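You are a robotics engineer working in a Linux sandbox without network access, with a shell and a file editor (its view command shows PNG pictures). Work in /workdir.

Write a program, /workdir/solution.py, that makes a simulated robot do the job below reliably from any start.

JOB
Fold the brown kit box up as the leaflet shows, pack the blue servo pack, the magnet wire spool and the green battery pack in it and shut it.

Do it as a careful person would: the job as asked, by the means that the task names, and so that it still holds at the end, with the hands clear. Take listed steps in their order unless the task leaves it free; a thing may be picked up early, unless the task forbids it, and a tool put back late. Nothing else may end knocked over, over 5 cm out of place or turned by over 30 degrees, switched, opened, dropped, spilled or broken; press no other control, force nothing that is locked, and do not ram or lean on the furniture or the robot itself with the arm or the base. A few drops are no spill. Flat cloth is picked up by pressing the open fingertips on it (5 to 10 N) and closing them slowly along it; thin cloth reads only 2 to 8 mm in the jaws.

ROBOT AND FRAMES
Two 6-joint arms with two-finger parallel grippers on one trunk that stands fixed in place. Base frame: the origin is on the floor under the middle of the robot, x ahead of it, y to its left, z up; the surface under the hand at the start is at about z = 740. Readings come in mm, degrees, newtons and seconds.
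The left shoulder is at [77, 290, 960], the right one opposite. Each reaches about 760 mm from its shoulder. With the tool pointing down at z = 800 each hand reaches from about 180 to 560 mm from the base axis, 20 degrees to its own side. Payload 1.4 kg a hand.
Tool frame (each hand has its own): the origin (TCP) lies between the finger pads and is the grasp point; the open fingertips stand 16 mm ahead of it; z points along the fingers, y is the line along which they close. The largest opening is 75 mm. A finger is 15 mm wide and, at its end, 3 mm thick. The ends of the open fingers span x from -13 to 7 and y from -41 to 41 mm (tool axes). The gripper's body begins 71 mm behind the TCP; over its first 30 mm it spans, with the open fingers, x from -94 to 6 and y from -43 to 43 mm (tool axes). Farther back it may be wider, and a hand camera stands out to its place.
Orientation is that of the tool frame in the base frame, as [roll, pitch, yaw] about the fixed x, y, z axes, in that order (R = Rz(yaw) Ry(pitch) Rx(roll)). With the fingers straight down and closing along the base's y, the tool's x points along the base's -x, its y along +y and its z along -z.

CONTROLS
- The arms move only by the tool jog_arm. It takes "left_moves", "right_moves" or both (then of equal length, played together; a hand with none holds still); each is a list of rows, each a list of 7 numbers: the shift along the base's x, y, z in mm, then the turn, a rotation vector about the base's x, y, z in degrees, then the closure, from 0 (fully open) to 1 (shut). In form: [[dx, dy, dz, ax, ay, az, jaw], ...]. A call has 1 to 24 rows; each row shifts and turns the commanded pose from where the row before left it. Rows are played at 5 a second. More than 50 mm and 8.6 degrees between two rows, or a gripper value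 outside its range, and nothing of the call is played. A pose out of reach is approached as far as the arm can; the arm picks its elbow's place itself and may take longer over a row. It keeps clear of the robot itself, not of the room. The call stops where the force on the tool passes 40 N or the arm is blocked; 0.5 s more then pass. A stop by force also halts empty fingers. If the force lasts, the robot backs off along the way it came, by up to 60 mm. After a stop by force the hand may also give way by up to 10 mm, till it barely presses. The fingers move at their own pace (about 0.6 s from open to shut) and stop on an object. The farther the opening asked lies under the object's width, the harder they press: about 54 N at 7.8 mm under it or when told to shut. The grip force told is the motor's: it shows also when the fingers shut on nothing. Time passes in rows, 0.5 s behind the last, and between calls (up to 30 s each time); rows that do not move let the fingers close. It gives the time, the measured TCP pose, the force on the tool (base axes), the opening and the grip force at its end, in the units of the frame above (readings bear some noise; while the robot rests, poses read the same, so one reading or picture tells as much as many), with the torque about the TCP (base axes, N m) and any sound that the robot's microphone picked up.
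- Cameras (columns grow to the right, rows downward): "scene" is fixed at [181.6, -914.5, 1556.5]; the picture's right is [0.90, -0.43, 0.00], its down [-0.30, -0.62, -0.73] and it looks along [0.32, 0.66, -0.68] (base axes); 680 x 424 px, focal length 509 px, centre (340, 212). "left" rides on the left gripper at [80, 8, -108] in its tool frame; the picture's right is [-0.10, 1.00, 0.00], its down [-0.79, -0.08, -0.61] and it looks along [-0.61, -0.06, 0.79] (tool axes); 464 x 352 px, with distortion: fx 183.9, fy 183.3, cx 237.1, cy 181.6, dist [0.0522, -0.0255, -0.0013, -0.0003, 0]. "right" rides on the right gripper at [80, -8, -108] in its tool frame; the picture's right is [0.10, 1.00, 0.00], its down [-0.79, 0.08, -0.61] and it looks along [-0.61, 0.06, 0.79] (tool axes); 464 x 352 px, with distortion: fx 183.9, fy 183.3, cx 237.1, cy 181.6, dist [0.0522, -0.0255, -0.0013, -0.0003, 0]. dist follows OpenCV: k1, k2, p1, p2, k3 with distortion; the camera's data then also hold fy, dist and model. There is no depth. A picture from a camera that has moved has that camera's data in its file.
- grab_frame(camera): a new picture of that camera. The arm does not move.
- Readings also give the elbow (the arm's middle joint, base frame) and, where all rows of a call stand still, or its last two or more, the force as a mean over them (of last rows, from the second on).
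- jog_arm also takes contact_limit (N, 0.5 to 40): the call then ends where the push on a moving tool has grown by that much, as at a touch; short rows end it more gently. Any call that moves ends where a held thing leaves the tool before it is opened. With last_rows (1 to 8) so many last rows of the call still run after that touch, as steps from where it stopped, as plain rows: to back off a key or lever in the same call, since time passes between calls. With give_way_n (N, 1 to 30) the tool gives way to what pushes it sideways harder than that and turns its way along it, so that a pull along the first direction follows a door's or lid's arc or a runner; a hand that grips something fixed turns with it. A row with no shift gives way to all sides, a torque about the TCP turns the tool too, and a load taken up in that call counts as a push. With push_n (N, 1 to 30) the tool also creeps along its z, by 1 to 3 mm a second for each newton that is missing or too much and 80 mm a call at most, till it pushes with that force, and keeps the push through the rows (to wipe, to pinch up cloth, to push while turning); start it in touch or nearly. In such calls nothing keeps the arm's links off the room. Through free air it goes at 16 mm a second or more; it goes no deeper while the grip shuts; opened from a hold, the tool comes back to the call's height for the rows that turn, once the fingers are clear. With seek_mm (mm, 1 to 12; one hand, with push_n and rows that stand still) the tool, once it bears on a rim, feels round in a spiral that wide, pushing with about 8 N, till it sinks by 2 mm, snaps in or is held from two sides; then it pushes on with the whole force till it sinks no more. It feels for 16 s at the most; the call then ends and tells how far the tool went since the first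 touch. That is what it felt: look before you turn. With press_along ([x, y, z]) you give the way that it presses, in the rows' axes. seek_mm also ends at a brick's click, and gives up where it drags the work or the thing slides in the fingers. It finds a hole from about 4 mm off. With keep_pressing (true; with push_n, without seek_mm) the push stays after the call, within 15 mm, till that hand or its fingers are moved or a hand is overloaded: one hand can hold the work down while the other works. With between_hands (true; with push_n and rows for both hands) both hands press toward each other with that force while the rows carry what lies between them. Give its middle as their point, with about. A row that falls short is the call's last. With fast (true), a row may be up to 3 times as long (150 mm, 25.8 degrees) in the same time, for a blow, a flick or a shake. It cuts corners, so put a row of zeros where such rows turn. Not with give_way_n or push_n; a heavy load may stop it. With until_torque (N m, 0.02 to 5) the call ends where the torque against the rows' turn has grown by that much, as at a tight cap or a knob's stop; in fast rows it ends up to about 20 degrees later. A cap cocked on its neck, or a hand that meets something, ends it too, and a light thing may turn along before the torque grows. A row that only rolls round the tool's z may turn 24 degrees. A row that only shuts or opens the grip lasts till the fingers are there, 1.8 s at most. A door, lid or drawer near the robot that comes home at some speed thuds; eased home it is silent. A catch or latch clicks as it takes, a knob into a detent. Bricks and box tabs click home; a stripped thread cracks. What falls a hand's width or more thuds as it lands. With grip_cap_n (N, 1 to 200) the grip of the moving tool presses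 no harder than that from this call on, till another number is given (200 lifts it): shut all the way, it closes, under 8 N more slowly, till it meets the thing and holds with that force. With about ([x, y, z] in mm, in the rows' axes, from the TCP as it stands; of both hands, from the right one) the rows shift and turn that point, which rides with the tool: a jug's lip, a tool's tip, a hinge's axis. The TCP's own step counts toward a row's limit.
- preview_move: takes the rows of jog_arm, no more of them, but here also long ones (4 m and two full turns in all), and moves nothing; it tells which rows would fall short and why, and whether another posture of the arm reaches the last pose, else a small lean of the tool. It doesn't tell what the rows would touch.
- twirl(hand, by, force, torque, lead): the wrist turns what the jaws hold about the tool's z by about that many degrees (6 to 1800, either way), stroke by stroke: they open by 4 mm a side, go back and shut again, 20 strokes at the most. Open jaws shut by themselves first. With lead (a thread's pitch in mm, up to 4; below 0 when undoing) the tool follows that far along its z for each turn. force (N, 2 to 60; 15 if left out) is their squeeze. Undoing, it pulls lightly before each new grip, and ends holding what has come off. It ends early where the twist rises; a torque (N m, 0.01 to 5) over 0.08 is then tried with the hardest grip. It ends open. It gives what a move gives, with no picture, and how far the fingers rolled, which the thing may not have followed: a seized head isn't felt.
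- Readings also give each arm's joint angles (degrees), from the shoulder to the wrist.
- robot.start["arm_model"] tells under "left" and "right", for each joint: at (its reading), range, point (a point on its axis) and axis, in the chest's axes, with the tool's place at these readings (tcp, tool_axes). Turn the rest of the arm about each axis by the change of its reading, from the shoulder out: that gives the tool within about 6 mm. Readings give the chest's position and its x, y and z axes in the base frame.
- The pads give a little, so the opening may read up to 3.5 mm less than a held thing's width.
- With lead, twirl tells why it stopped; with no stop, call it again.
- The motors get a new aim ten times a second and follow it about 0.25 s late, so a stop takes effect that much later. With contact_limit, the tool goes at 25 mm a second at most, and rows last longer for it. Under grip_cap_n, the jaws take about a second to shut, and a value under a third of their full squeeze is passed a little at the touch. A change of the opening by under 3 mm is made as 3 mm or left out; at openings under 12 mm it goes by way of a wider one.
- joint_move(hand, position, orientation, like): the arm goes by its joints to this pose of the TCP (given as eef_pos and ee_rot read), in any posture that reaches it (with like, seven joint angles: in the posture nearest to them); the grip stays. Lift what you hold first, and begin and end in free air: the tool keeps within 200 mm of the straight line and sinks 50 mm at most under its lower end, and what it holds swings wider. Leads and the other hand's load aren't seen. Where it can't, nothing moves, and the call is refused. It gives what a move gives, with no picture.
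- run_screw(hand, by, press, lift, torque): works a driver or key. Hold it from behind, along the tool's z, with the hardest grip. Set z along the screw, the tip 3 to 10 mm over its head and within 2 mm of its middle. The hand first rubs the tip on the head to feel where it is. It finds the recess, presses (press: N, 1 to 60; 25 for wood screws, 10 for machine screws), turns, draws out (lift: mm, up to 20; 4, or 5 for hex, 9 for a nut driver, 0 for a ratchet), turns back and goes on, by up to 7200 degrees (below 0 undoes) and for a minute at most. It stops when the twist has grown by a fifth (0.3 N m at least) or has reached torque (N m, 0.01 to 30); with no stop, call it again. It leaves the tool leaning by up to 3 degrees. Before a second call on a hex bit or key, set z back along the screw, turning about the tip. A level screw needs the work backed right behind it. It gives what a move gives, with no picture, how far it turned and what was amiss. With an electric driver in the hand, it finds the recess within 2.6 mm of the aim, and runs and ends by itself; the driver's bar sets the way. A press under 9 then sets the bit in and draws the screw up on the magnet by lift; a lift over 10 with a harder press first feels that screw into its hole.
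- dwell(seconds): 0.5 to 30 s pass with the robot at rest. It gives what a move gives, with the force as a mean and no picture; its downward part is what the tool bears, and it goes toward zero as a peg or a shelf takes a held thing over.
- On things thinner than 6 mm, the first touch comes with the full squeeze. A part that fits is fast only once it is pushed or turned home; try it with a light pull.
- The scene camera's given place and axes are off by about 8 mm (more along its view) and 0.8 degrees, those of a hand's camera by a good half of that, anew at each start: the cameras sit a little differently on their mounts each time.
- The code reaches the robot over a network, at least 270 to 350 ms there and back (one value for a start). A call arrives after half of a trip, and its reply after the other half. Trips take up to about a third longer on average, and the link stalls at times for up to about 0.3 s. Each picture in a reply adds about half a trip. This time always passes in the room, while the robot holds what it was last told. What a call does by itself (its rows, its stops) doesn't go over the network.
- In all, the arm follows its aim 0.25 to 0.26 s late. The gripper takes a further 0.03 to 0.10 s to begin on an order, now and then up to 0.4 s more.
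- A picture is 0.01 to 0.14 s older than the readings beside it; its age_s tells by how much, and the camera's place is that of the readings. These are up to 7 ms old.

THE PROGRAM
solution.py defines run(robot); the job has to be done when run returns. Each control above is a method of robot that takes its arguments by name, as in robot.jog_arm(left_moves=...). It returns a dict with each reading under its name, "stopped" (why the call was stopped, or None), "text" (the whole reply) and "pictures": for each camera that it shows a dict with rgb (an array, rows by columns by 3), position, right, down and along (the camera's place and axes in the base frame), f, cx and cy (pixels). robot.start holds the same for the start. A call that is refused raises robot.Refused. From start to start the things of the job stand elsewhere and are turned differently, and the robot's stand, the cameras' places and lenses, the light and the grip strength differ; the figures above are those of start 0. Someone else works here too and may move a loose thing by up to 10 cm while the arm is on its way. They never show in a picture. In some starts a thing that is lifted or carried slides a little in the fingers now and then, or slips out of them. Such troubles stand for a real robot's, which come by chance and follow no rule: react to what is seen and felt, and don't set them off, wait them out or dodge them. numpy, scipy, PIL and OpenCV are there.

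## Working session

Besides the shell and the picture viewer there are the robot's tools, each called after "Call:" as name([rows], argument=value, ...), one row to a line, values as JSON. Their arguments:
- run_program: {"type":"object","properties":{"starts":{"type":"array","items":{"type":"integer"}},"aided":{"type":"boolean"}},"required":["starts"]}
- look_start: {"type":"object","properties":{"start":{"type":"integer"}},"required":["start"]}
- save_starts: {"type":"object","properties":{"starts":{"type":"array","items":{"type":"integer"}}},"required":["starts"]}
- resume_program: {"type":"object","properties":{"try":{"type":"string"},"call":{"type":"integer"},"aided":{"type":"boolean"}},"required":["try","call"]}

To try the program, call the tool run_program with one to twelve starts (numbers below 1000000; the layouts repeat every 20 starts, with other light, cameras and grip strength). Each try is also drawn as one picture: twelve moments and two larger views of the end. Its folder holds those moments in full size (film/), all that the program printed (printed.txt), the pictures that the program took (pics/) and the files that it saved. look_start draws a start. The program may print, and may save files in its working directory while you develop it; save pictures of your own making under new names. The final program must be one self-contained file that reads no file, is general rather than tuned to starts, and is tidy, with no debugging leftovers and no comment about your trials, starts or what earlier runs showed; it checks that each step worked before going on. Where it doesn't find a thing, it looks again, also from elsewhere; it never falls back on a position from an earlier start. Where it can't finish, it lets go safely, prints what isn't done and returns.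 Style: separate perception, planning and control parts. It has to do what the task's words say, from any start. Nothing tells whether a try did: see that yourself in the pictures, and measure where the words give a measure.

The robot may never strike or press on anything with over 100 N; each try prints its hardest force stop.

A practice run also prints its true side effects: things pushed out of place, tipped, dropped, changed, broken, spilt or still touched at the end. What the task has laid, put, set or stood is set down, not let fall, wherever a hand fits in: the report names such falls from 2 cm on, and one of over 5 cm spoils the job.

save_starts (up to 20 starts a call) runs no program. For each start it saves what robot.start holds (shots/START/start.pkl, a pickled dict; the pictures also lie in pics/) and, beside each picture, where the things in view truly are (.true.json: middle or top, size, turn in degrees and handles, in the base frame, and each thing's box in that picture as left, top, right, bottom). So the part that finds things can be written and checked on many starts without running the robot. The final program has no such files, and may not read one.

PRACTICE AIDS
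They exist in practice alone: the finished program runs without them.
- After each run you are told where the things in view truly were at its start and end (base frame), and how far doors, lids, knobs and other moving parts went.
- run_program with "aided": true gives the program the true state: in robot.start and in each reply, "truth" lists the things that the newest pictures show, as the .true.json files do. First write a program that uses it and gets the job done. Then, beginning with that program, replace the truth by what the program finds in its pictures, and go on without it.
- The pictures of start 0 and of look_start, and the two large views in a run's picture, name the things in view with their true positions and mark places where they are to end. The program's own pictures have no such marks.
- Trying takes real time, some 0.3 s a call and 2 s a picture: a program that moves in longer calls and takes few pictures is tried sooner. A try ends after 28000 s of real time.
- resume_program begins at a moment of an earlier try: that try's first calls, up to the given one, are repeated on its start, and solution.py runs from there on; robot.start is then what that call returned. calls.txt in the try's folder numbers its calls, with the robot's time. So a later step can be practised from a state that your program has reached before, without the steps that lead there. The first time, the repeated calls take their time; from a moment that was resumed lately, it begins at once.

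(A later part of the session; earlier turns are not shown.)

```bash
cd /workdir; cat src/a_geom.py src/c_box.py src/f1_ctrl.py
```

```text
"""Fold the kit box, pack the three parts in it and shut it.

Units are mm, degrees and newtons.  The box frame has its origin on the table under the middle of the box's
floor; its x points to the far side wall and its y to the front (the wall that is rolled over).
"""
import re
from dataclasses import dataclass, field
from functools import reduce

import cv2
import numpy as np
from scipy.optimize import least_squares
from scipy.spatial.transform import Rotation

# =====================================================================================================
# Geometry
# =====================================================================================================

TABLE_Z = 740.0
X, Y, Z = np.eye(3)
ZERO = np.zeros(3)
DOWN = np.diag([-1.0, 1.0, -1.0])


class Failed(Exception):
    """A step of the job could not be done."""


def vec(*values):
    return np.array(values, float)


def cos(angle):
    return np.cos(np.radians(angle))


def sin(angle):
    return np.sin(np.radians(angle))


def wrap(angle, period=360.0):
    return (angle + period / 2) % period - period / 2


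def norm(v):
    return np.linalg.norm(v, axis=-1)


def heading(v):
    return np.degrees(np.arctan2(v[..., 1], v[..., 0]))


def turn(axis, angle=1.0):
    """Rotation matrices for the rotation vectors axis * angle."""
    w = np.asarray(axis, float) * np.asarray(angle, float)[..., None]
    return Rotation.from_rotvec(w.reshape(-1, 3), degrees=True).as_matrix().reshape(w.shape + (3,))


def turn_of(matrix):
    return Rotation.from_matrix(matrix).as_rotvec(degrees=True)


def apply(matrix, v):
    return np.einsum("...ij,...j->...i", matrix, v)


def scaled(v, share):
    return np.asarray(share)[..., None] * v


def ramp(value, low, high):
    return np.clip((value - low) / (high - low), 0, 1)


def tool_axes(yaw, tilt=ZERO):
    """Fingers down and turned by yaw, then the hand's top leant along the level vector tilt by its length."""
    return turn(np.cross(Z, tilt)) @ turn(Z, yaw) @ DOWN


@dataclass
class Frame:
    """A level frame, or a stack of them, given in the base frame."""
    origin: np.ndarray
    yaw: float

    @property
    def axes(self):
        return turn(Z, self.yaw)

    def to_base(self, p):
        return self.origin + apply(self.axes, p)

    def from_base(self, p):
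        return apply(turn(Z, -self.yaw), p - self.origin)

    def carrying(self, local):
        """A frame that is given in this one, in the base frame."""
        return Frame(self.to_base(local.origin), self.yaw + local.yaw)

    def relative(self, other):
        return Frame(self.from_base(other.origin), other.yaw - self.yaw)

    def toward(self, other, share):
        return Frame(self.origin + scaled(other.origin - self.origin, share), self.yaw + share * wrap(other.yaw - self.yaw))

    def apart(self, other):
        """About how far the box's panels lie from where they would be in the other frame."""
        return norm((other.origin - self.origin)[..., :2]) + 2 * abs(wrap(other.yaw - self.yaw))


BASE = Frame(vec(0, 0, TABLE_Z), 0.0)


def search(merit, low, high, count, rounds=4):
    """The best values within bounds and their merit, by sampling ever more narrowly."""
    random = np.random.default_rng(0)
    values = random.uniform(low, high, (2 * count, len(low)))
    for _ in range(rounds):
        merits = merit(values)
        best = values[np.argsort(-merits)[:count // 8]]
        near = best[random.integers(len(best) // 2, size=count)] + random.normal(size=(count, len(low))) * 0.7 * best.std(0)
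        values = np.vstack([best, np.clip(near, low, high)])
    return best[0], merits.max()


# =====================================================================================================
# The box: panels on creases.  A fold angle is 0 on the flat blank and 90 on the finished box.
# =====================================================================================================

CARD = 2.7
SLOT_Y, SLOT_ENDS = 68.0, (28.0, 64.0)


@dataclass(frozen=True)
class Panel:
    """hinge is a point of the crease to the parent, out leads from it into the panel; all on the flat blank."""
    parent: str
    hinge: tuple
    out: tuple
    outline: tuple


def strip(parent, start, end, half_width, half_end=None):
    """A panel across the blank."""
    half_end = half_end or half_width
    return Panel(parent, (0, start), (0, np.sign(end - start)), ((half_width, start), (half_end, end), (-half_end, end), (-half_width, start)))


def side_panels(name, side):
    def panel(parent, hinge, out, *outline):
        return Panel(parent, (side * hinge[0], hinge[1]), (side * out[0], out[1]), tuple((side * x, y) for x, y in outline))

    wall = name + " side"
    return {wall: panel("floor", (84, 0), (1, 0), (84, -71.2), (133.4, -71.2), (133.4, 71.2), (84, 71.2)),
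            name + " front ear": panel(wall, (0, 71.2), (0, 1), (87, 71.2), (131, 71.2), (131, 112), (120, 129.8), (87, 129.8)),
            name + " back ear": panel(wall, (0, -71.2), (0, -1), (87, -71.2), (131, -71.2), (131, -108), (120, -126.4), (87, -126.4)),
            name + " wing": panel("lid", (79.5, 0), (1, 0), (79.5, -128), (93, -135), (107, -151), (121, -176), (121, -240), (79.5, -256))}


PANELS = {"floor": strip(None, -74.5, 74.5, 84), "front wall": strip("floor", 74.5, 123.7, 84),
          "wall top": strip("front wall", 123.7, 130.3, 81), "inner wall": strip("wall top", 130.3, 176, 80.5, 79.5),
          "back wall": strip("floor", -74.5, -123.7, 84), "lid": strip("back wall", -123.7, -262.7, 79.5),
          "flap": strip("lid", -262.7, -302.7, 75, 63), **side_panels("far", 1), **side_panels("near", -1)}
PANEL_NAMES = list(PANELS)
PARENTS = [PANEL_NAMES.index(panel.parent or "floor") for panel in PANELS.values()]
HINGES = vec(*[(*panel.hinge, 0) for panel in PANELS.values()])
HINGE_AXES = np.cross([(*panel.out, 0) for panel in PANELS.values()], Z)


def panel_numbers(*names):
    return [PANEL_NAMES.index(name) for name in names]


def carried_by(number):
    """A panel and all that hang on it."""
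    return [number] + [k for child, parent in enumerate(PARENTS) if parent == number != child for k in carried_by(child)]


def panel_sides(panel):
    """Start, end and outward normal of each side of a panel."""
    corners = vec(*[(*corner, 0) for corner in panel.outline])
    for a, b in zip(corners, np.roll(corners, -1, 0)):
        normal = np.cross(b - a, Z) / norm(b - a)
        yield a, b, normal * np.sign(normal @ (a - corners.mean(0)))


PANEL_BOUNDS = vec(*[([(*normal[:2], -normal @ a) for a, _, normal in panel_sides(panel)] * 2)[:6] for panel in PANELS.values()])


class Rims:
    """Points along the sides of all panels, and on the slots in the floor and their ends.  crease is the panel
    whose fold a point lies on, or 0."""

    def __init__(self, step=7.0):
        sides = [(number, a + (b - a) * share, normal) for number, panel in enumerate(PANELS.values())
                 for a, b, normal in panel_sides(panel) if norm(b - a) > 10
                 for share in np.linspace(0, 1, 2 * round(norm(b - a) / step) + 1)[1::2]]
        slots = [(0, vec(side * x, SLOT_Y, 1), Y) for side in (-1, 1) for x in np.linspace(*SLOT_ENDS, 7)[1:-1]]
        ends = [(0, vec(side * x, SLOT_Y, 1), side * way * X) for side in (-1, 1) for x, way in zip(SLOT_ENDS, (1, -1))]
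        self.panel, self.place, self.normal = map(np.array, zip(*sides, *slots, *ends))
        self.along = np.cross(Z, self.normal)
        self.slot, self.slot_end = (np.repeat([0, 1, 2], [len(sides), len(slots), len(ends)]) == k for k in (1, 2))
        beyond = np.c_[(self.place + self.normal)[:, :2], np.ones(len(self.place))]
        inside = (np.einsum("pkj,nj->npk", PANEL_BOUNDS, beyond) < 0).all(-1)
        self.crease = np.where(inside.any(1), np.maximum(inside.argmax(1), self.panel), 0)


RIMS = Rims()


class Shape:
    """The box with its panels at given fold angles, in the box frame."""

    def __init__(self, angles):
        self.angles = angles
        self.axes, self.origins = turn(HINGE_AXES, angles), np.tile(CARD / 2 * Z, (len(PANELS), 1))
        for k, parent in list(enumerate(PARENTS))[1:]:
            self.axes[k] = self.axes[parent] @ self.axes[k]
            self.origins[k] = self.origins[parent] + (self.axes[parent] - self.axes[k]) @ HINGES[k]

    def place(self, panels, flat):
        return self.origins[panels] + apply(self.axes[panels], flat)

    def rim_points(self):
        return self.place(RIMS.panel, RIMS.place)

    def first_hit(self, eye, points, skip):
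        """How far behind each point its line of sight first meets a panel other than skip."""
        local_eye = apply(np.swapaxes(self.axes, 1, 2), eye - self.origins)
        rays = (points - eye) @ self.axes
        share = -local_eye[:, 2:] / (rays[..., 2] + 1e-9)
        hits = local_eye[:, None, :2] + share[..., None] * rays[..., :2]
        inside = (hits @ np.swapaxes(PANEL_BOUNDS[..., :2], 1, 2) + PANEL_BOUNDS[:, None, :, 2] < 0).all(-1) & (share > 0)
        inside[skip, np.arange(len(points))] = False
        return (np.where(inside, share, 99).min(0) - 1) * norm(points - eye)


@dataclass(frozen=True, eq=False)
class Part:
    """A thing to be packed: its length, width and height, the way that its hue leads off the table's (with the
    span from none to all of it), and its place and heading in the box."""
    name: str
    size: tuple
    hue: tuple
    berth: Frame
    round: bool = False
    bevel: float = 0.0

    def outline(self):
        """Points round its foot, and their outward normals."""
        if self.round:
            normals = apply(turn(Z, np.arange(0, 360, 15.0)), X)
            return normals * self.size[0] / 2, normals
        sides = [(way * (normal + share * along), way * normal) for normal, along in ((X, Y), (Y, X)) for way in (-1, 1)
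                 for share in np.linspace(-0.85, 0.85, 6)]
        places, normals = map(np.array, zip(*sides))
        return places * self.size / 2, normals

    def fits_at(self, place):
        """Whether it lies in the box at this place, clear of where the wings and the flap come down."""
        return (np.abs(place.to_base(self.outline()[0])[:, :2] + (0, 6)) < (78, 68)).all()

    def like(self, place, other):
        """The same place of the part, by the heading that is nearest to another's."""
        return Frame(place.origin, other.yaw + wrap(place.yaw - other.yaw, 180) * (not self.round))

    def span(self, facing):
        """Its width between jaws that are turned to it by this angle."""
        return self.size[0] if facing % 180 else self.size[1]


PARTS = [Part("blue servo pack", (66, 44, 24), ((-1, -0.3), 0.15, 0.55), Frame(vec(-30, -30, CARD), 0)),
         Part("magnet wire spool", (48, 48, 23), ((1, 0), 0.6, 1.0), Frame(vec(-22, 28, CARD), 90), True),
         Part("green battery pack", (60, 32, 22), ((-0.2, 1), 0.1, 0.4), Frame(vec(40, 0, CARD), 90), bevel=1.5)]

# =====================================================================================================
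# Control: soft arms that are steered by a place and a force
# =====================================================================================================

SHORTFALL_LIMIT = 15.0


class Stopped(Exception):
    """The robot ended a move early or could not follow it."""


class Arm:
    """Collects the rows of one arm.  Places, axes and forces are given in self.frame, the box frame as this
    arm's own camera last saw it.  The aim is set off from the goal by what friction and the force take."""

    def __init__(self, rig, chain):
        self.rig, self.chain, self.hand, self.nominal = rig, chain, chain.hand, Chain(chain.hand)
        self.frame, self.point, self.gap = BASE, FINGERTIP, FULL_GAP
        self.load = NOTHING
        self.lag_up, self.lag_down = JOINT_FRICTION.copy(), -JOINT_FRICTION
        self.take_up()
        self.unsure = True

    def take_up(self, command=None):
        """Start anew from the measured pose.  The command is the robot's commanded pose, in its own reckoning."""
        self.q = self.read_joints()
        self.position, self.axes = self.chain.tcp(self.q)
        self.command = command or read_pose(self.rig.reading, self.hand)
        self.lag = self.nominal.joints(*self.command) - self.q
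        self.force, self.torque, self.rows, self.unsure = ZERO, ZERO, [], False

    def read_joints(self):
        return self.nominal.joints(*read_pose(self.rig.reading, self.hand))

    def measured(self):
        return self.chain.tcp(self.read_joints())

    @property
    def balls(self):
        return self.chain.balls(self.q)

    @property
    def tip(self):
        position, axes = self.measured()
        return self.frame.from_base(position + axes @ self.point)

    @property
    def attitude(self):
        return self.frame.axes.T @ self.measured()[1]

    @property
    def goal(self):
        return self.frame.from_base(self.position + self.axes @ self.point)

    @property
    def width(self):
        return self.rig.reading[self.hand + "_gripper_width"]

    @property
    def felt(self):
        return self.frame.axes.T @ vec(*self.rig.reading[self.hand + "_contact_force"])

    def move(self, place=None, axes=None, force=None, gap=None, point=None, torque=None, rows=None, step=25.0):
        """Take the working point straight to a place while all else (the torque is in N mm) changes evenly."""
        start = (self.position + self.axes @ self.point, self.force, self.torque, self.point, self.gap)
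        end = (None if place is None else self.frame.to_base(place), None if force is None else self.frame.axes @ force,
               None if torque is None else self.frame.axes @ torque, point, gap)
        change = [0 * a if b is None else b - a for a, b in zip(start, end)]
        axes0, spin = self.axes, ZERO if axes is None else turn_of(self.frame.axes @ axes @ self.axes.T)
        rows = rows or int(np.ceil(max(norm(change[0]) / step, norm(spin) / 6, norm(change[1]) / 8, 1)))
        for share in np.arange(1, rows + 1) / rows:
            place, self.force, self.torque, self.point, self.gap = (a + share * b for a, b in zip(start, change))
            self.axes = turn(spin, share) @ axes0
            self.position = place - self.axes @ self.point
            self.add_row(self.chain.joints(self.position, self.axes))
        return self

    def go(self, pose, **options):
        return self.move(pose.place, pose.axes, **{"force": pose.push, "gap": pose.gap, "point": pose.point, **options})

    def jaws(self, gap):
        """From the next row on, ask for this opening."""
        self.gap = float(np.clip(gap, 0, FULL_GAP))
        return self

    def shift(self, way, **options):
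        return self.move(self.goal + way, **options)

    def glide(self, route):
        """Pass through postures at an even pace."""
        route = np.vstack([self.q, route])
        steps = np.maximum(norm(np.diff(self.chain.tcp(route)[0], axis=0)) / 32, np.abs(np.diff(route, axis=0)).max(-1) / 7.5)
        way = np.r_[0, np.cumsum(steps + 1e-6)]
        for along in np.linspace(0, way[-1], int(way[-1]) + 2)[1:]:
            self.add_row(vec(*[np.interp(along, way, joint) for joint in route.T]))
        self.position, self.axes = self.chain.tcp(self.q)
        return self

    def wait(self, rows):
        return self.move(rows=rows)

    def add_row(self, q):
        self.lag = np.clip(self.lag + 6 * (q - self.q), self.lag_down, self.lag_up)
        self.q = q
        push = self.chain.deflection(q, self.position + self.axes @ self.point, self.force, self.torque)
        lead = norm(self.chain.tcp(q + self.lag + push)[0] - self.chain.tcp(q)[0])
        aim = self.nominal.tcp(q + self.lag + push * min(1, MOST_LEAD / (lead + 1)))
        self.rows.append((*aim, 1.0 if len(self.load) else np.clip(1 - self.gap / FULL_GAP, 0, 1)))

    def learn_friction(self):
        """After a free move, fit the allowance for friction and sag to where the joints came to rest."""
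        lag = self.q + self.lag - self.read_joints()
        up, down = self.lag >= self.lag_up - 1e-6, self.lag <= self.lag_down + 1e-6
        miss = np.clip(np.where(up, lag - self.lag_up, np.where(down, lag - self.lag_down, 0)), -1, 1)
        self.lag_down = self.lag_down + np.where(down, 0.7, 0.25) * miss
        self.lag_up = np.maximum(self.lag_up + np.where(up, 0.7, 0.25) * miss, self.lag_down + 0.2)


class Rig:
    """The two arms and their link to the robot."""

    def __init__(self, robot, chains):
        self.robot, self.reading = robot, robot.start
        self.arms = {hand: Arm(self, chain) for hand, chain in chains.items()}
        self.clicked = False

    def __getitem__(self, hand):
        return self.arms[hand]

    def call(self, control, **arguments):
        try:
            self.reading = control(**arguments)
        except self.robot.Refused as refusal:
            for arm in self.arms.values():
                arm.unsure = True
            raise Stopped(str(refusal)) from refusal

    def play(self, settle=False, **options):
        """Send the collected rows; with settle, the arms end at rest in free air.  Card that slips along the
        fingers makes the robot stop as if it had lost a thing; the rest of the rows is then sent again."""
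        arms = [arm for arm in self.arms.values() if arm.rows]
        count = max([len(arm.rows) + 2 * settle for arm in arms], default=0)
        aims = [{arm.hand: arm.rows[min(k, len(arm.rows) - 1)] for arm in arms} for k in range(count)]
        for arm in arms:
            arm.rows = []
        while aims:
            moves, reached = self.cut_rows(aims)
            self.call(self.robot.jog_arm, **{hand + "_moves": rows for hand, rows in moves.items()}, **options)
            stop = self.reading["stopped"]
            self.clicked |= "click" in str(self.reading.get("heard"))
            if stop and ("left the tool" not in stop or any(len(arm.load) for arm in arms)):
                for arm in arms:
                    arm.take_up()
                raise Stopped(stop)
            for arm in arms:
                arm.command = read_pose(self.reading, arm.hand) if stop else arm.command
                self.check_reach(arm)
            row = re.search(r"row (\d+)", stop or "")
            aims = aims[reached[int(row.group(1)) - 1]:] if row else aims[reached[-1] + 1:]
        for arm in arms:
            if settle and not arm.force.any() and not arm.unsure:
                arm.learn_friction()

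    def cut_rows(self, aims):
        """The rows of one call, and for each row the number of the aim that it leads to."""
        moves, reached = {hand: [] for hand in aims[0]}, []
        for k, aim in enumerate(aims):
            steps = {hand: (position - self[hand].command[0], turn_of(axes @ self[hand].command[1].T), closure)
                     for hand, (position, axes, closure) in aim.items()}
            parts = int(np.ceil(max(1, *[max(norm(way) / 49, norm(spin) / 8.5) for way, spin, _ in steps.values()])))
            if len(reached) + parts > 24:
                break
            reached += [k] * parts
            for hand, (way, spin, closure) in steps.items():
                moves[hand] += [[float(v) for v in (*way / parts, *spin / parts, closure)]] * parts
                self[hand].command = aim[hand][:2]
        return moves, reached

    def check_reach(self, arm):
        notes = [str(note) for key, note in self.reading.items() if key.startswith(arm.hand + " hand out of reach")]
        if notes:
            arm.unsure = True
            if max(map(float, re.findall(r"short by ([\d.]+) mm", notes[0])), default=0) > SHORTFALL_LIMIT:
                raise Stopped("the %s hand fell short: %s" % (arm.hand, notes[0]))

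    def pin_command(self, arm):
        """Make the robot's commanded pose known again; the arm has to be in free air."""
        position, axes = read_pose(self.reading, arm.hand)
        position = position + 5 * Z
        orientation = Rotation.from_matrix(axes).as_euler("xyz", degrees=True)
        self.call(self.robot.joint_move, hand=arm.hand, position=position.tolist(), orientation=orientation.tolist())
        arm.take_up((position, axes))

    def travel(self, arm, pose, slabs):
        """Carry a hand through free air to a pose in its frame, over the slabs and around the other arm."""
        if arm.unsure:
            self.pin_command(arm)
        goal, reach = arm.chain.solve(*pose.tool(arm.frame))
        site = Site({arm.hand: arm.chain}, arm.frame, slabs)
        outline = np.vstack([finger_outline(pose.gap), arm.load])
        route = plan_route(site, arm.hand, arm.q, goal, self[other_hand(arm.hand)].balls, outline)
        if reach < LEAST_ROOM - 10 or route is None:
            raise Stopped("the %s hand finds no way to its place" % arm.hand)
        arm.point, arm.gap = pose.point, pose.gap
        arm.glide(route)
        self.play(settle=True)
```

```bash
cd /workdir; cat src/e1_room.py src/d5_watch.py; cat dev/lv.py dev/rp.py; ls old old/src8 runs | tail -60
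```

```text
# =====================================================================================================
# Planning: room for the arms
# =====================================================================================================

HOVER = 72.0           # height at which a fingertip clears the walls
AMPLE_ROOM, FAIR_ROOM, LEAST_ROOM = 24.0, 10.0, -12.0
MOST_LEAD = 110.0      # the robot takes an aim much farther from the tool than this for a blocked arm
REST = {"left": (vec(290, 345, 925), tool_axes(0)), "right": (vec(290, -345, 925), tool_axes(0))}
NOTHING = np.zeros((0, 3))


def other_hand(hand):
    return "left" if hand == "right" else "right"


@dataclass
class Site:
    """The arms, the frame in which poses are given, and what is in the way."""
    chains: dict
    frame: Frame
    slabs: list


@dataclass
class Pose:
    """A point of the hand at a place, where it pushes with a force.  load outlines a part between the jaws."""
    place: np.ndarray
    axes: np.ndarray
    point: np.ndarray
    gap: float = 0.0
    force: np.ndarray = None
    load: np.ndarray = None

    @property
    def push(self):
        return ZERO if self.force is None else self.force

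    def raised(self, height):
        return Pose(self.place * vec(1, 1, 0) + height * Z, self.axes, self.point, self.gap)

    def backed(self, way):
        """Drawn back along the fingers."""
        return Pose(self.place - way * self.axes[..., 2], self.axes, self.point, self.gap)

    def tool(self, frame):
        """The TCP's pose in the base frame."""
        return frame.to_base(self.place - apply(self.axes, self.point)), frame.axes @ self.axes

    def moved(self, old, new):
        """This pose of the old frame, given in the new one."""
        return Pose(new.from_base(old.to_base(self.place)), turn(Z, old.yaw - new.yaw) @ self.axes, self.point, self.gap)


@dataclass
class Stance:
    """A hand, the values chosen for its step, the room that is left, and the balls that its arm passes through."""
    hand: str
    values: tuple
    room: float
    balls: np.ndarray


class Step:
    """Something that a hand does.  poses(kind, *values) lists poses that it passes through; each value has a range
    (least, best, most, the room that it is worth to stay at the best)."""
    hands, kinds, ranges = HANDS, (0, 180), ()

    def poses(self, kind, *values):
        raise NotImplementedError

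    def cost(self, values):
        low, best, high, worth = vec(*self.ranges).T
        return (worth * ((values - best) / np.maximum(high - best, best - low)) ** 2).sum(-1)


def finger_point(axes, direction, gap):
    """The tip (tool frame) of the finger that stands on this side of the hand."""
    side = np.sign(np.sum(axes[..., 1] * direction, -1))
    return FINGERTIP + side[..., None] * Y * gap / 2


def finger_outline(gap):
    """Points on the wedge-shaped fingers, in the tool frame; the first two are their tips."""
    return vec(*[FINGERTIP + side * (gap / 2 + 2) * Y for side in (-1, 1)],
               *[(7 - share * 1.15 * h, side * (gap / 2 + back * (3 + 0.36 * h)), 16 - h)
                 for h in (14, 28, 42, 56, 70, 85) for share in (0, 0.5, 1) for side in (-1, 1) for back in (0, 1)])


def room_to_slabs(slabs, points, radii=0.0):
    return reduce(np.minimum, [(slab.room(points) - radii).min(-1) for slab in slabs], np.full(points.shape[:-2], 99.0))


def arm_clearance(slabs, position, axes, outline, balls):
    """How far an arm and the outline of its hand stay from the slabs and, but for the fingertips, from the table."""
    points = np.concatenate([position[..., None, :] + outline @ np.swapaxes(axes, -1, -2), balls[..., BEHIND_FINGERS, :]], -2)
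    radii = np.r_[np.zeros(len(outline)), BALLS[BEHIND_FINGERS, 4]]
    return np.minimum(room_to_slabs(slabs, points, radii), (points[..., 2] - radii - TABLE_Z)[..., 2:].min(-1))


def assess(site, hand, pose):
    """The room that a pose leaves, and the balls that outline the arm as it is aimed and as it stands."""
    chain, (position, axes) = site.chains[hand], pose.tool(site.frame)
    q, reach = chain.solve(position, axes)
    aim = q + chain.deflection(q, site.frame.to_base(pose.place), apply(site.frame.axes, pose.push))
    balls = chain.balls(np.stack([aim, q]))
    clearance = arm_clearance(site.slabs, position, axes, finger_outline(pose.gap), balls[1])
    if pose.load is not None:
        clearance = np.minimum(clearance, room_to_slabs(site.slabs, site.frame.to_base(pose.load)))
    lead = norm(chain.tcp(aim)[0] - position)
    rooms = [reach + 10, joint_room(aim), *room_to_shelf(balls), AMPLE_ROOM + (MOST_LEAD - 15 - lead) / 4, 12 + 2 * clearance]
    return np.min(rooms, 0), balls


def room_for(site, step, hand, kind, values, avoid=()):
    """The room that a step leaves for a stack of values; avoid lists the other arm's balls in its poses."""
    rooms, balls = zip(*[assess(site, hand, pose) for pose in step.poses(kind, *values.T)])
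    rooms += tuple(room_between(own, other[:, None]).min(0) for own in balls for other in avoid)
    return np.minimum(reduce(np.minimum, rooms), AMPLE_ROOM)


def choose(site, step, hands=None, avoid=()):
    """The stance that suits a step best."""
    low, _, high, _ = vec(*step.ranges).T
    options = [(*search(lambda values: room_for(site, step, hand, kind, values, avoid) - step.cost(values), low, high, 20 + 20 * len(low)),
                hand, kind) for hand in hands or step.hands for kind in step.kinds]
    found, _, hand, kind = max(options, key=lambda option: option[1])
    values = (kind, *map(np.asarray, found))
    return Stance(hand, values, room_for(site, step, hand, kind, found[None], avoid)[0],
                  np.array([assess(site, hand, pose)[1] for pose in step.poses(*values)]))


def rate_stations(site, steps, stations):
    """How well the worst of some steps could be done with the box at each station (x, y, yaw)."""
    site = Site(site.chains, station_frame(stations), site.slabs)
    merits = [np.full(len(stations), AMPLE_ROOM)]
    for step in steps:
        low, _, high, _ = vec(*step.ranges).T
        shares = np.stack([np.arange(12) / 11, (np.arange(12) * 0.382 + 0.5) % 1], -1)
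        values = low + (high - low) * shares[:, ::-1][:, -len(low):]
        merits.append(np.max([room_for(site, step, hand, kind, values) - step.cost(values)
                              for hand in step.hands for kind in step.kinds], (0, 2)))
    return np.min(merits, 0)


def station_frame(stations):
    return Frame((stations * vec(1, 1, 0) + TABLE_Z * Z)[..., None, :], stations[..., 2:])


def choose_station(site, outline, steps, later=()):
    """A frame to which the box can be slid, with more room for steps and if it may be for later ones; None if
    it is best left where it is."""
    here = np.r_[site.frame.origin[:2], site.frame.yaw][None]

    def free(stations, count):
        path = site.frame.toward(station_frame(stations), vec(0, 0.25, 0.5, 0.75, 1)[:, None, None])
        rooms = np.array([room_to_slabs([slab], path.to_base(outline)) for slab in site.slabs])
        return stations[((rooms.min(1) > np.minimum(rooms[:, 0], 2) - 3) & (rooms[:, -1] > 2)).all(0)][:count]

    def merit(stations):
        way = site.frame.apart(station_frame(stations))[:, 0]
        return rate_stations(site, steps, stations) + 0.3 * np.maximum(rate_stations(site, later, stations), -10) - way / 80

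    if rate_stations(site, steps, here)[0] >= FAIR_ROOM:
        return None
    random = np.random.default_rng(0)
    stations = np.vstack([here, free(random.uniform((280, -130, -25), (440, 160, 35), (4000, 3)), 70)])
    best = stations[np.argsort(-merit(stations))[:5]]
    stations = np.vstack([here, best, free(best[random.integers(len(best), size=300)] + random.normal(size=(300, 3)) * (10, 14, 4), 45)])
    merits = merit(stations)
    x, y, yaw = stations[merits.argmax()]
    return Frame(vec(x, y, TABLE_Z), yaw) if merits.max() > merits[0] + 3 else None


def plan_route(site, hand, start, goal, other, outline):
    """Postures that lead from start to goal, over the slabs and around the other arm's balls; None if there are
    none.  outline holds the points of the fingers and of what they carry."""
    chain, lifts = site.chains[hand], np.arange(0, 170, 12.0)
    rest = chain.joints(*REST[hand])
    routes = []
    for via in ([], [(start + goal + 2 * rest) / 4], [np.r_[(goal + rest)[:3] / 2, goal[3:]]], [rest]):
        corners = [start, *via, goal]
        position, axes = chain.tcp(np.vstack([np.linspace(a, b, 14, endpoint=False) for a, b in zip(corners, corners[1:])] + [goal]))
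        way = np.r_[0, np.cumsum(norm(np.diff(position, axis=0)))]
        q, reach = chain.solve(position + scaled(Z, lifts)[:, None], axes)
        balls = chain.balls(q)
        clearance = arm_clearance(site.slabs, position + scaled(Z, lifts)[:, None], axes, outline, balls)
        wanted = 4 + 14 * ramp(np.minimum(way, way[-1] - way), 10, 70)
        rooms = np.min([reach + 18, room_between(balls, other), room_to_shelf(balls) + 4, 12 + 2 * (clearance - wanted)], 0)
        needed = lifts[np.minimum(rooms, 12).argmax(0)]
        lift = (needed - 0.8 * np.maximum(np.abs(way - way[:, None]) - 15, 0)).max(1)
        room = rooms[np.searchsorted(lifts, lift - 1), np.arange(len(way))][2:-2].min()
        routes.append((min(room, 12) - way[-1] / 300, room, np.vstack([chain.joints(position + scaled(Z, lift), axes), goal])))
        if room >= 12:
            break
    _, room, route = max(routes, key=lambda option: option[0])
    return route if room > LEAST_ROOM else None


def viewpoints(site, hand, spot, other):
    """Poses from which a hand's camera can look at a spot."""
    poses = [Pose(spot * vec(1, 1, 0) + apply(turn(Z, yaw), vec(-back, 0, height)), tool_axes(yaw), FINGERTIP, FULL_GAP)
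             for yaw in range(-140, 141, 40) for back, height in ((0, 105), (80, 125), (60, 205))]
    rated = [(pose, *assess(site, hand, pose)) for pose in poses]
    return [pose for pose, room, balls in rated if min(room - 8, room_between(balls[1], other)) > FAIR_ROOM]


# =====================================================================================================
# Perception: what is known of the work place
# =====================================================================================================

class Watch:
    """Keeps the box's frame and folds, the clutter and the parts' places (of packed ones: in the box frame) up to
    date from pictures."""

    def __init__(self, robot):
        self.robot = robot
        self.cameras = {hand: HandCamera(hand, robot.start) for hand in HANDS}
        self.chains = {hand: camera.chain for hand, camera in self.cameras.items()}
        self.palettes, self.latest, self.places, self.packed = {}, {}, {}, {}
        self.frame, self.drift, self.clutter = BASE, 0.0, []
        self.angles, self.doubts = np.zeros((2, len(PANELS)))
        self.other_cases = []

    def grab(self, camera):
        return Picture(self.robot.grab_frame(camera=camera)["pictures"][camera])

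    def angle(self, panel):
        return self.angles[PANEL_NAMES.index(panel)]

    def sure_of(self, panels):
        return (self.doubts[panel_numbers(*panels)] < KNOWN).all()

    def expect(self, case, *other_cases):
        """The box is handled.  Each case tells how its folds may come out, as {panel: (angle, doubt)}; with no
        doubt, a fold is locked.  The next picture that can tell them apart decides."""
        self.angles, self.doubts = self.folds(case)
        self.other_cases, self.drift = other_cases, max(self.drift, 8)

    def folds(self, case):
        angles, doubts = self.angles.copy(), self.doubts.copy()
        for number, fold in zip(panel_numbers(*case), case.values()):
            angles[number], doubts[number] = fold
        return angles, doubts

    def disturb(self, panel, doubt):
        number = PANEL_NAMES.index(panel)
        if self.doubts[number] or not self.angles[number]:
            self.doubts[number] = max(doubt, self.doubts[number])

    def loose_panels(self):
        return [name for name in PANEL_NAMES if not self.sure_of([name])]

    def place_of(self, part):
        return self.frame.carrying(self.packed[part]) if part in self.packed else self.places.get(part)

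    def note_part(self, part, place):
        self.places.pop(part, None)
        self.packed.pop(part, None)
        if place and part.fits_at(self.frame.relative(place)):
            self.packed[part] = self.frame.relative(place)
        elif place:
            self.places[part] = place

    def slabs(self, box=True, without=None):
        parts = [Slab(patch(self.place_of(part).to_base(part.outline()[0]), 4), part.size[2] + CARD)
                 for part in PARTS if part is not without and (part in self.places or part in self.packed and box)]
        return self.clutter + parts + (box_slabs(self.frame, self.angles) if box else [])

    def guess_frame(self, pictures):
        """A first frame for the flat blank, from a picture of the scene camera."""
        picture = pictures[-1].tint(Palette.learn(pictures))
        eye = picture.eye.from_base(Frame(vec(380, 30, TABLE_Z), 0.0))
        seen = BoxFit(picture, Sighting(eye, pose_play(eye, 60, 17, 6, 0.6), self.angles, self.doubts)).solve(6000)
        spin = picture.eye.axes @ seen.eye.axes.T
        ray = spin @ -seen.eye.place
        return Frame(picture.eye.place + ray * (TABLE_Z - picture.eye.place[2]) / ray[2], heading(spin @ X)), seen.good

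    def survey(self, scene, pictures):
        """Measure the arms and map the table from each hand's pictures; tells whether that came out well."""
        frame, found = self.guess_frame(scene)
        views = {self.cameras[hand]: [] for hand in pictures}
        for camera, seen in views.items():
            self.palettes[camera.hand] = Palette.learn(pictures[camera.hand])
            for picture in pictures[camera.hand]:
                self.latest[camera.hand] = picture.tint(self.palettes[camera.hand])
                eye = picture.eye.from_base(frame)
                play = pose_play(eye, *((15, 1.5) if found else (60, 15)), 10, 4, eye.place + 60 * Z)
                seen.append((picture, BoxFit(picture, Sighting(eye, play, self.angles, self.doubts)).solve(2500 if found else 8000)))
            if sum(sighting.good for _, sighting in seen) < 3:
                return False
        self.frame, misfit = calibrate(frame, views)
        eyes = [(picture, sighting.eye.to_base(self.frame)) for seen in views.values() for picture, sighting in seen if sighting.good]
        for part in PARTS:
            place, fit = max((find_part(picture, eye, part) for picture, eye in eyes), key=lambda find: find[1])
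            if fit > PART_FOUND:
                self.places[part] = place
        self.clutter = [find_clutter(eyes, self.frame, self.places.values())]
        return misfit < 1.5

    def box_fit(self, picture, eye, drift, case):
        eye = eye.from_base(self.frame)
        return BoxFit(picture, Sighting(eye, pose_play(eye, drift, drift / 3, 3.5, 0.8), *self.folds(case)))

    def foresee(self, hand, position, axes):
        """What a picture from this pose of the hand would leave in doubt."""
        fit = self.box_fit(self.latest[hand], self.cameras[hand].mount.on(position, axes), max(self.drift, 8), {})
        return fit.sighting(fit.start, foreseen=True)

    def sight(self, picture, eye, case):
        """The box in a picture: near its last place or, if it shows much better so, farther off."""
        seen = self.box_fit(picture, eye, self.drift + 2, case).solve(600 + int(40 * self.drift))
        if seen.match < 0.8:
            moved = self.box_fit(picture, eye, 55, case).solve(5000)
            if moved.match > 0.75 and moved.support > 1.3 * seen.support + 8:
                return moved
        return seen

    def see_box(self, hand):
        """Look for the box with a hand's camera.  Gives the box's frame as that arm has to take it for work
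        under its fingers, or None if the picture doesn't tell."""
        camera = self.cameras[hand]
        picture = self.latest[hand] = self.grab(hand).tint(self.palettes[hand])
        seen, *rivals = sorted((self.sight(picture, camera.eye(picture), case) for case in ({}, *self.other_cases)),
                               key=lambda sighting: -sighting.evidence)
        if any(seen.evidence - rival.evidence < 4 and np.abs(seen.angles - rival.angles).max() > 25 for rival in rivals):
            return None
        (position, axes), (own_position, own_axes) = camera.tool(picture), seen.eye.carrier(camera.mount)
        spin = axes @ own_axes.T
        spot = (position + axes @ FINGERTIP) * vec(1, 1, 0) + TABLE_Z * Z
        own_spot = own_position + spin.T @ (spot - position)
        if not seen.good or seen.doubt_at(own_spot) > 4:
            return None
        yaw = heading(spin @ X)
        self.frame = Frame((position - spin @ own_position) * vec(1, 1, 0) + TABLE_Z * Z, yaw)
        self.angles, self.doubts, self.other_cases = seen.angles, np.where(seen.doubts > 0, np.maximum(seen.doubts, 2), 0), []
        self.drift = min(self.drift, seen.doubt_at(ZERO))
        return Frame(spot - turn(Z, yaw) @ own_spot, yaw)

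    def see_parts(self, hand, parts):
        """Look for parts with a hand's camera; gives those that it shows well."""
        picture = self.latest[hand] = self.grab(hand).tint(self.palettes[hand])
        eye = self.cameras[hand].eye(picture)
        finds = {part: find_part(picture, eye, part) for part in parts}
        found = {part: place for part, (place, fit) in finds.items() if fit > PART_FOUND and norm(place.origin - eye.place) < 480}
        for part, place in found.items():
            self.note_part(part, place)
        return found
"""compact log view: lv.py RUN START [from_call [to_call]] ; merges a stroke with the next see line"""
import sys,re,glob
d=glob.glob('/workdir/runs/%03d_start%s*'%(int(sys.argv[1]),sys.argv[2]))[0]; a=int(sys.argv[3]) if sys.argv[3:] else 0; b=int(sys.argv[4]) if sys.argv[4:] else 1e9
out=[""]
for l in open(d+'/out.txt'):
    l=l.rstrip(); m=re.match(r'(\d+)/(\d+) +(.*)',l)
    if not m: out.append(l); continue
    n,t,s=int(m[1]),m[2],m[3]
    if not a<=n<=b: continue
    if s.startswith('see'):
        k=re.match(r'see (\w) m(\S+) (\S+)(?: z\S+)? (T\S+)? ?(.*)',s)
        txt=k[5].strip(); bad=k[3]=='NONE' or float(k[2].split('/')[0])<.7
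        if k[3]!='NONE' and k[4]:
            e=[float(u)-float(v) for u,v in zip(k[3][1:-1].split(','),k[4][2:-1].split(','))]
            if max(abs(e[0]),abs(e[1]))>22 or abs(e[2])>4: bad=True
        if txt or bad: out[-1]+=' |%s%s %s'%(k[1],(' m'+k[2]+' '+k[3]+(k[4] or '')) if bad else '',re.sub(r'\([23]\)','',txt))
    elif s.startswith('plant'): out[-1]+=' <'+re.sub(r'[a-z]+ |F.*|n1 ','',s).strip()+'>'
    elif re.match(r'[lr] g\[',s):
        if len(sys.argv)>5: out.append('%d %s'%(n,re.sub(r'\.(?=[ \]])|(?<=\[) +','',re.sub(' +',' ',s))))
    elif s.startswith('survey'): out.append('%d %s'%(n,s.split('[')[0]))
    else: out.append('%d %s'%(n,s.replace('room ','r').replace('PINCH_UP','P')))
print('\n'.join(o[:170] for o in out))
"""rp.py RUN START a b [panels]: per call, the calibrated fingertip in the true box frame;  rp.py RUN START pics i j k: contact sheet"""
import sys; sys.path.insert(0,'/workdir/dev')
from data import *
d=glob.glob('/workdir/runs/%03d_start%s'%(int(sys.argv[1]),sys.argv[2]))[0]; log=pickle.load(open(d+'/log.pkl','rb'))
SHORT=dict(zip(PANEL_NAMES,'floor fw wt iw bw lid flap fs ffe fbe fwg ns nfe nbe nwg'.split()))
base=int(open(d+'/out.txt').readline().split('/')[0]) if not glob.glob(d+'/snap_0.pkl') else 0
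if os.path.exists(d+'/base.txt'): base=int(open(d+'/base.txt').read())
if sys.argv[3]=='pics':
    ims=[]
    for i in map(int,sys.argv[4:]):
        k,kw,r=log[i-base]; cam,data=list(r['pictures'].items())[0]; im=np.asarray(data['rgb'],np.uint8)[...,::-1]
        im=im[::-1,::-1].copy() if cam!='scene' else cv2.resize(im[60:320,70:413],(464,352)); cv2.putText(im,'%d %s'%(i,cam),(4,18),0,.55,(0,255,255),2); ims.append(im)
    grid(ims,min(3,len(ims))); sys.exit()
sn=sorted(glob.glob(d+'/snap_*.pkl')); off={h:pickle.load(open(sn[0],'rb'))['cams'][h][0] for h in HANDS} if sn else pickle.load(open(d+'/off.pkl','rb'))
a,b=map(int,sys.argv[3:5]); W=sys.argv[5].split(',') if sys.argv[5:] else []; T={}
for i,(k,kw,r) in enumerate(log):
    seen={tname(t['name']):t for t in r.get('truth',[])}; T.update(seen)
    if not a<=i+base<=b: continue
    f=T['floor']; f=Frame(vec(*f['centre'][:2],740),wrap(f['yaw']+180)); s='%d %s'%(i+base,k[:4]+' '+kw.get('camera',''))
    for h in HANDS:
        if kw.get(h+'_moves'):
            q=Chain(h).joints(*read_pose(r,h)); p,ax=Chain(h,off[h]).tcp(q); A=f.axes.T@ax
            w=r[h+'_gripper_width']; s+='%s n%d %s%s z%s w%.0f/%.0f G%.0f F%s'%(h[0],len(kw[h+'_moves']),f.from_base(p+ax@(FINGERTIP-w/2*Y)).round(0),f.from_base(p+ax@(FINGERTIP+w/2*Y)).round(0),np.degrees(np.arcsin(A[:2,2])).round(0),w,75*(1-kw[h+'_moves'][-1][6]),r[h+'_finger_force'],(f.axes.T@vec(*r[h+'_contact_force'])).round(0))
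    if k=='jog_arm': print(re.sub(r'\[ ','[',re.sub(' +',' ',s.replace('jog_','').replace('. ',' ').replace('.]',']'))),'(%.0f,%.0f,%.0f)'%(*f.origin[:2],f.yaw),*['%s=%.0f'%(SHORT[n],t['now']) for n,t in seen.items() if SHORT.get(n) in W and 'now' in t],r.get('heard') or '',(r.get('stopped') or '')[11:60])
026_start15
027_start15
028_start15
029_start15
029_start3
030_start15
031_start15
032_start15
033_start15
034_start15
035_start15
036_start15
037_start15
038_start15
039_start15
040_start15
041_start15
042_start15
043_start15
044_start15
045_start15
046_start15
047_start15
048_start15
049_start15
050_start15
051_start15
052_start15
053_start15
054_start15
055_start15
056_start15
057_start15
058_start15
059_start1
059_start10
059_start12
059_start17
059_start18
059_start3
059_start6
059_start9
060_start1
060_start10
060_start12
060_start17
060_start18
060_start3
060_start6
060_start9
061_start12
061_start15
061_start17
061_start18
062_start12
062_start15
062_start17
062_start18
062_start3
062_start6
```

```bash
cd /workdir; ls old old/src8 dev; wc -l old/src8/*; cat src/b_kin.py
```

```text
dev:
__pycache__
balls.pkl
blk.py
blk2.py
cal.pkl
cfit.py
cfit2.py
cfit3.py
cfit4.py
chk.py
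cm.py
cmd.py
csamp.py
csamp2.py
cval.py
data.py
dry.py
ed.py
fr.py
hook.py
kfit.py
kin0.py
kin1.py
kp.py
kp2.py
lay.py
lg.py
lv.py
p1.py
p2.py
rp.py
rw.py
samp1.pkl
samp2.pkl
samp3.pkl
samp4.pkl
sheet.py
sol_fold.py
tips.py
tr.py
v0.py
v1.py
v2.py
v3.py
v4.py
v5.py
v6.py
w0.py
w1.py
w2.py
w3.py
w4.py
w5.py
x0.py
x1.py
x2.py
x3.py
y0.py
y1.py
y2.py
y3.py
y4.py
y5.py
y6.py
y7.py

old:
hook_ctx4.py
src10
src8
src9
src_ctx4

old/src8:
a_geom.py
b_kin.py
c_box.py
d1_sight.py
d2_fit.py
e_plan.py
f_ctrl.py
g_job.py
hook.py
   88 old/src8/a_geom.py
   91 old/src8/b_kin.py
  112 old/src8/c_box.py
   97 old/src8/d1_sight.py
  182 old/src8/d2_fit.py
  346 old/src8/e_plan.py
  208 old/src8/f_ctrl.py
  147 old/src8/g_job.py
  153 old/src8/hook.py
 1424 total

# =====================================================================================================
# The arms: kinematics, compliance and the room they take up.  All of it works on stacks of poses.
# =====================================================================================================

HANDS = ("left", "right")
SHOULDER = {"left": vec(60, 300, 960), "right": vec(60, -300, 960)}
WRIST_TO_TCP = vec(44, 0, 166.25)
UPPER_ARM, FOREARM, WRIST_LINK = vec(0, 0, 264), vec(-60, 0, 245), vec(0, 0, 74)
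JOINT_LOW, JOINT_HIGH = vec(-140, -88, 2, -88, -88, -118), vec(140, 118, 175, 88, 88, 118)
JOINT_STIFFNESS = vec(76, 76, 76, 13, 13, 10)       # N m / rad
JOINT_FRICTION = vec(0.25, 1.2, 0.8, 0.9, 0.55, 0.5)  # lag in degrees
FINGERTIP = vec(4, 0, 16)
FULL_GAP = 75.0
SHELF_FRONT, SHELF_BOTTOM, SHELF_TOP = 160.0, 792.0, 864.0

# Balls that outline an arm: link (0 tool, 1 and 2 wrist, 3 forearm, 4 upper arm), centre in its axes, radius.
BALL_PAIRS = [(0, -5, 40, 29, 6), (0, 6, 51, -29, 6), (0, 1, 60, -66, 5), (0, -54, 55, -28, 3), (0, -95, 14, -101, 3),
              (0, -52, 63, -76, 3), (0, -91, 59, -59, 5), (0, -21, 30, -23, 6), (2, -84, 20, -4, 12),
              (2, -9, 19, -71, 29), (3, -15, 27, -12, 21), (3, 63, 21, -242, 37), (3, 15, 42, -215, 40)]
BALL_SINGLES = [(0, -16, 7, -115, 17), (0, -44, -2, -92, 10), (0, 95, 2, -125, 10), (0, 39, -4, -127, 4),
                (0, 90, -4, -107, 4), (0, -89, 8, -62, 8), (1, -3, 1, 12, 30), (1, -4, -1, -15, 29), (2, 11, 0, 32, 21),
                (2, -68, 0, 11, 29), (2, -67, -1, -21, 31), (2, 0, 0, -58, 46), (2, -39, 0, -29, 31),
                (3, -13, 1, 6, 32), (3, -2, 0, -32, 43), (3, 0, 0, -89, 35), (3, 0, 0, -135, 32), (3, 0, 0, -185, 30),
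                (4, 3, 0, -54, 45), (4, 2, 1, -110, 36)]
BALLS = np.vstack([BALL_PAIRS, np.multiply(BALL_PAIRS, [1, 1, -1, 1, 1]), BALL_SINGLES]).astype(float)
BEHIND_FINGERS = (BALLS[:, 0] > 0) | (BALLS[:, 3] < -50)
BALL_REACH = (BALLS[:, 4:] + BALLS[:, 4]).astype(np.float32)


class Chain:
    """The kinematics of one arm.  q are joint angles as the motors read them; the true ones differ by offsets."""

    def __init__(self, hand, offsets=0.0):
        self.hand, self.shoulder, self.offsets = hand, SHOULDER[hand], offsets

    def joints(self, position, axes):
        return self.solve(position, axes)[0]

    def solve(self, position, axes):
        """Joint angles for TCP poses, and roughly how many mm are left to the end of the arm's range."""
        wrist = position - apply(axes, WRIST_TO_TCP) - self.shoulder
        swing = heading(wrist)
        m = turn(Z, -swing) @ axes
        pitch = np.degrees(np.arctan2(m[..., 0, 2], m[..., 2, 2])) % 360
        r = norm(wrist[..., :2]) - 20 - WRIST_LINK[2] * sin(pitch)
        z = wrist[..., 2] - WRIST_LINK[2] * cos(pitch)
        upper, fore = norm(UPPER_ARM), norm(FOREARM)
        bend = np.arccos(np.clip((r * r + z * z - upper ** 2 - fore ** 2) / (2 * upper * fore), -1, 1))
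        lift = np.degrees(np.arctan2(r, z) - np.arctan2(fore * np.sin(bend), upper + fore * np.cos(bend)))
        elbow = np.degrees(bend + np.arctan2(-FOREARM[0], FOREARM[2]))
        q = np.stack([swing, lift, elbow, pitch - lift - elbow, -np.degrees(np.arcsin(np.clip(m[..., 1, 2], -1, 1))),
                      np.degrees(np.arctan2(m[..., 1, 0], m[..., 1, 1]))], -1) - self.offsets
        return q, np.minimum(upper + fore - np.hypot(r, z), joint_room(q))

    def links(self, q):
        """Places and axes of the six joints' links, from the shoulder out."""
        q = q + self.offsets
        axes = [turn(Z, q[..., 0])]
        for axis, k in ((Y, 1), (Y, 2), (Y, 3), (X, 4), (Z, 5)):
            axes.append(axes[-1] @ turn(axis, q[..., k]))
        places = [self.shoulder + 0 * q[..., :3]]
        for link, offset in zip(axes, (20 * X, UPPER_ARM, FOREARM, WRIST_LINK, ZERO)):
            places.append(places[-1] + apply(link, offset))
        return places, axes

    def tcp(self, q):
        places, axes = self.links(q)
        return places[5] + apply(axes[5], WRIST_TO_TCP), axes[5]

    def deflection(self, q, point, force, torque=ZERO):
        """How far the joints' aim has to lie beyond q for the hand to push with this force at this place."""
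        places, axes = self.links(q)
        torques = [np.sum(link[..., k] * (np.cross(point - place, force) + torque), -1)
                   for place, link, k in zip(places, axes, (2, 1, 1, 1, 0, 2))]
        return np.degrees(np.stack(torques, -1) / 1000 / JOINT_STIFFNESS)

    def balls(self, q):
        places, axes = self.links(q)
        origins = np.stack([places[5] + apply(axes[5], WRIST_TO_TCP), places[4], places[4], places[3], places[2]], -2)
        link = BALLS[:, 0].astype(int)
        return origins[..., link, :] + apply(np.stack(axes[:0:-1], -3)[..., link, :, :], BALLS[:, 1:4])


def joint_room(q):
    return 2 * np.minimum(q - JOINT_LOW, JOINT_HIGH - q).min(-1)


def read_pose(reading, hand):
    return vec(*reading[hand + "_eef_pos"]), Rotation.from_euler("xyz", reading[hand + "_ee_rot"], degrees=True).as_matrix()


def room_to_shelf(centres):
    ahead = np.maximum(centres[..., 0] - SHELF_FRONT, -20)
    beside = np.maximum(centres[..., 2] - SHELF_TOP, SHELF_BOTTOM - centres[..., 2])
    gap = np.where(beside > 0, np.hypot(np.maximum(ahead, 0), beside), np.maximum(ahead, beside))
    return (gap - BALLS[:, 4]).min(-1)


def room_between(a, b):
    a, b = ((centres - SHOULDER["left"]).astype(np.float32) for centres in (a, b))
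    square = (a * a).sum(-1)[..., :, None] + (b * b).sum(-1)[..., None, :] - 2 * a @ np.swapaxes(b, -1, -2)
    return (np.sqrt(np.abs(square)) - BALL_REACH).min((-1, -2))
```

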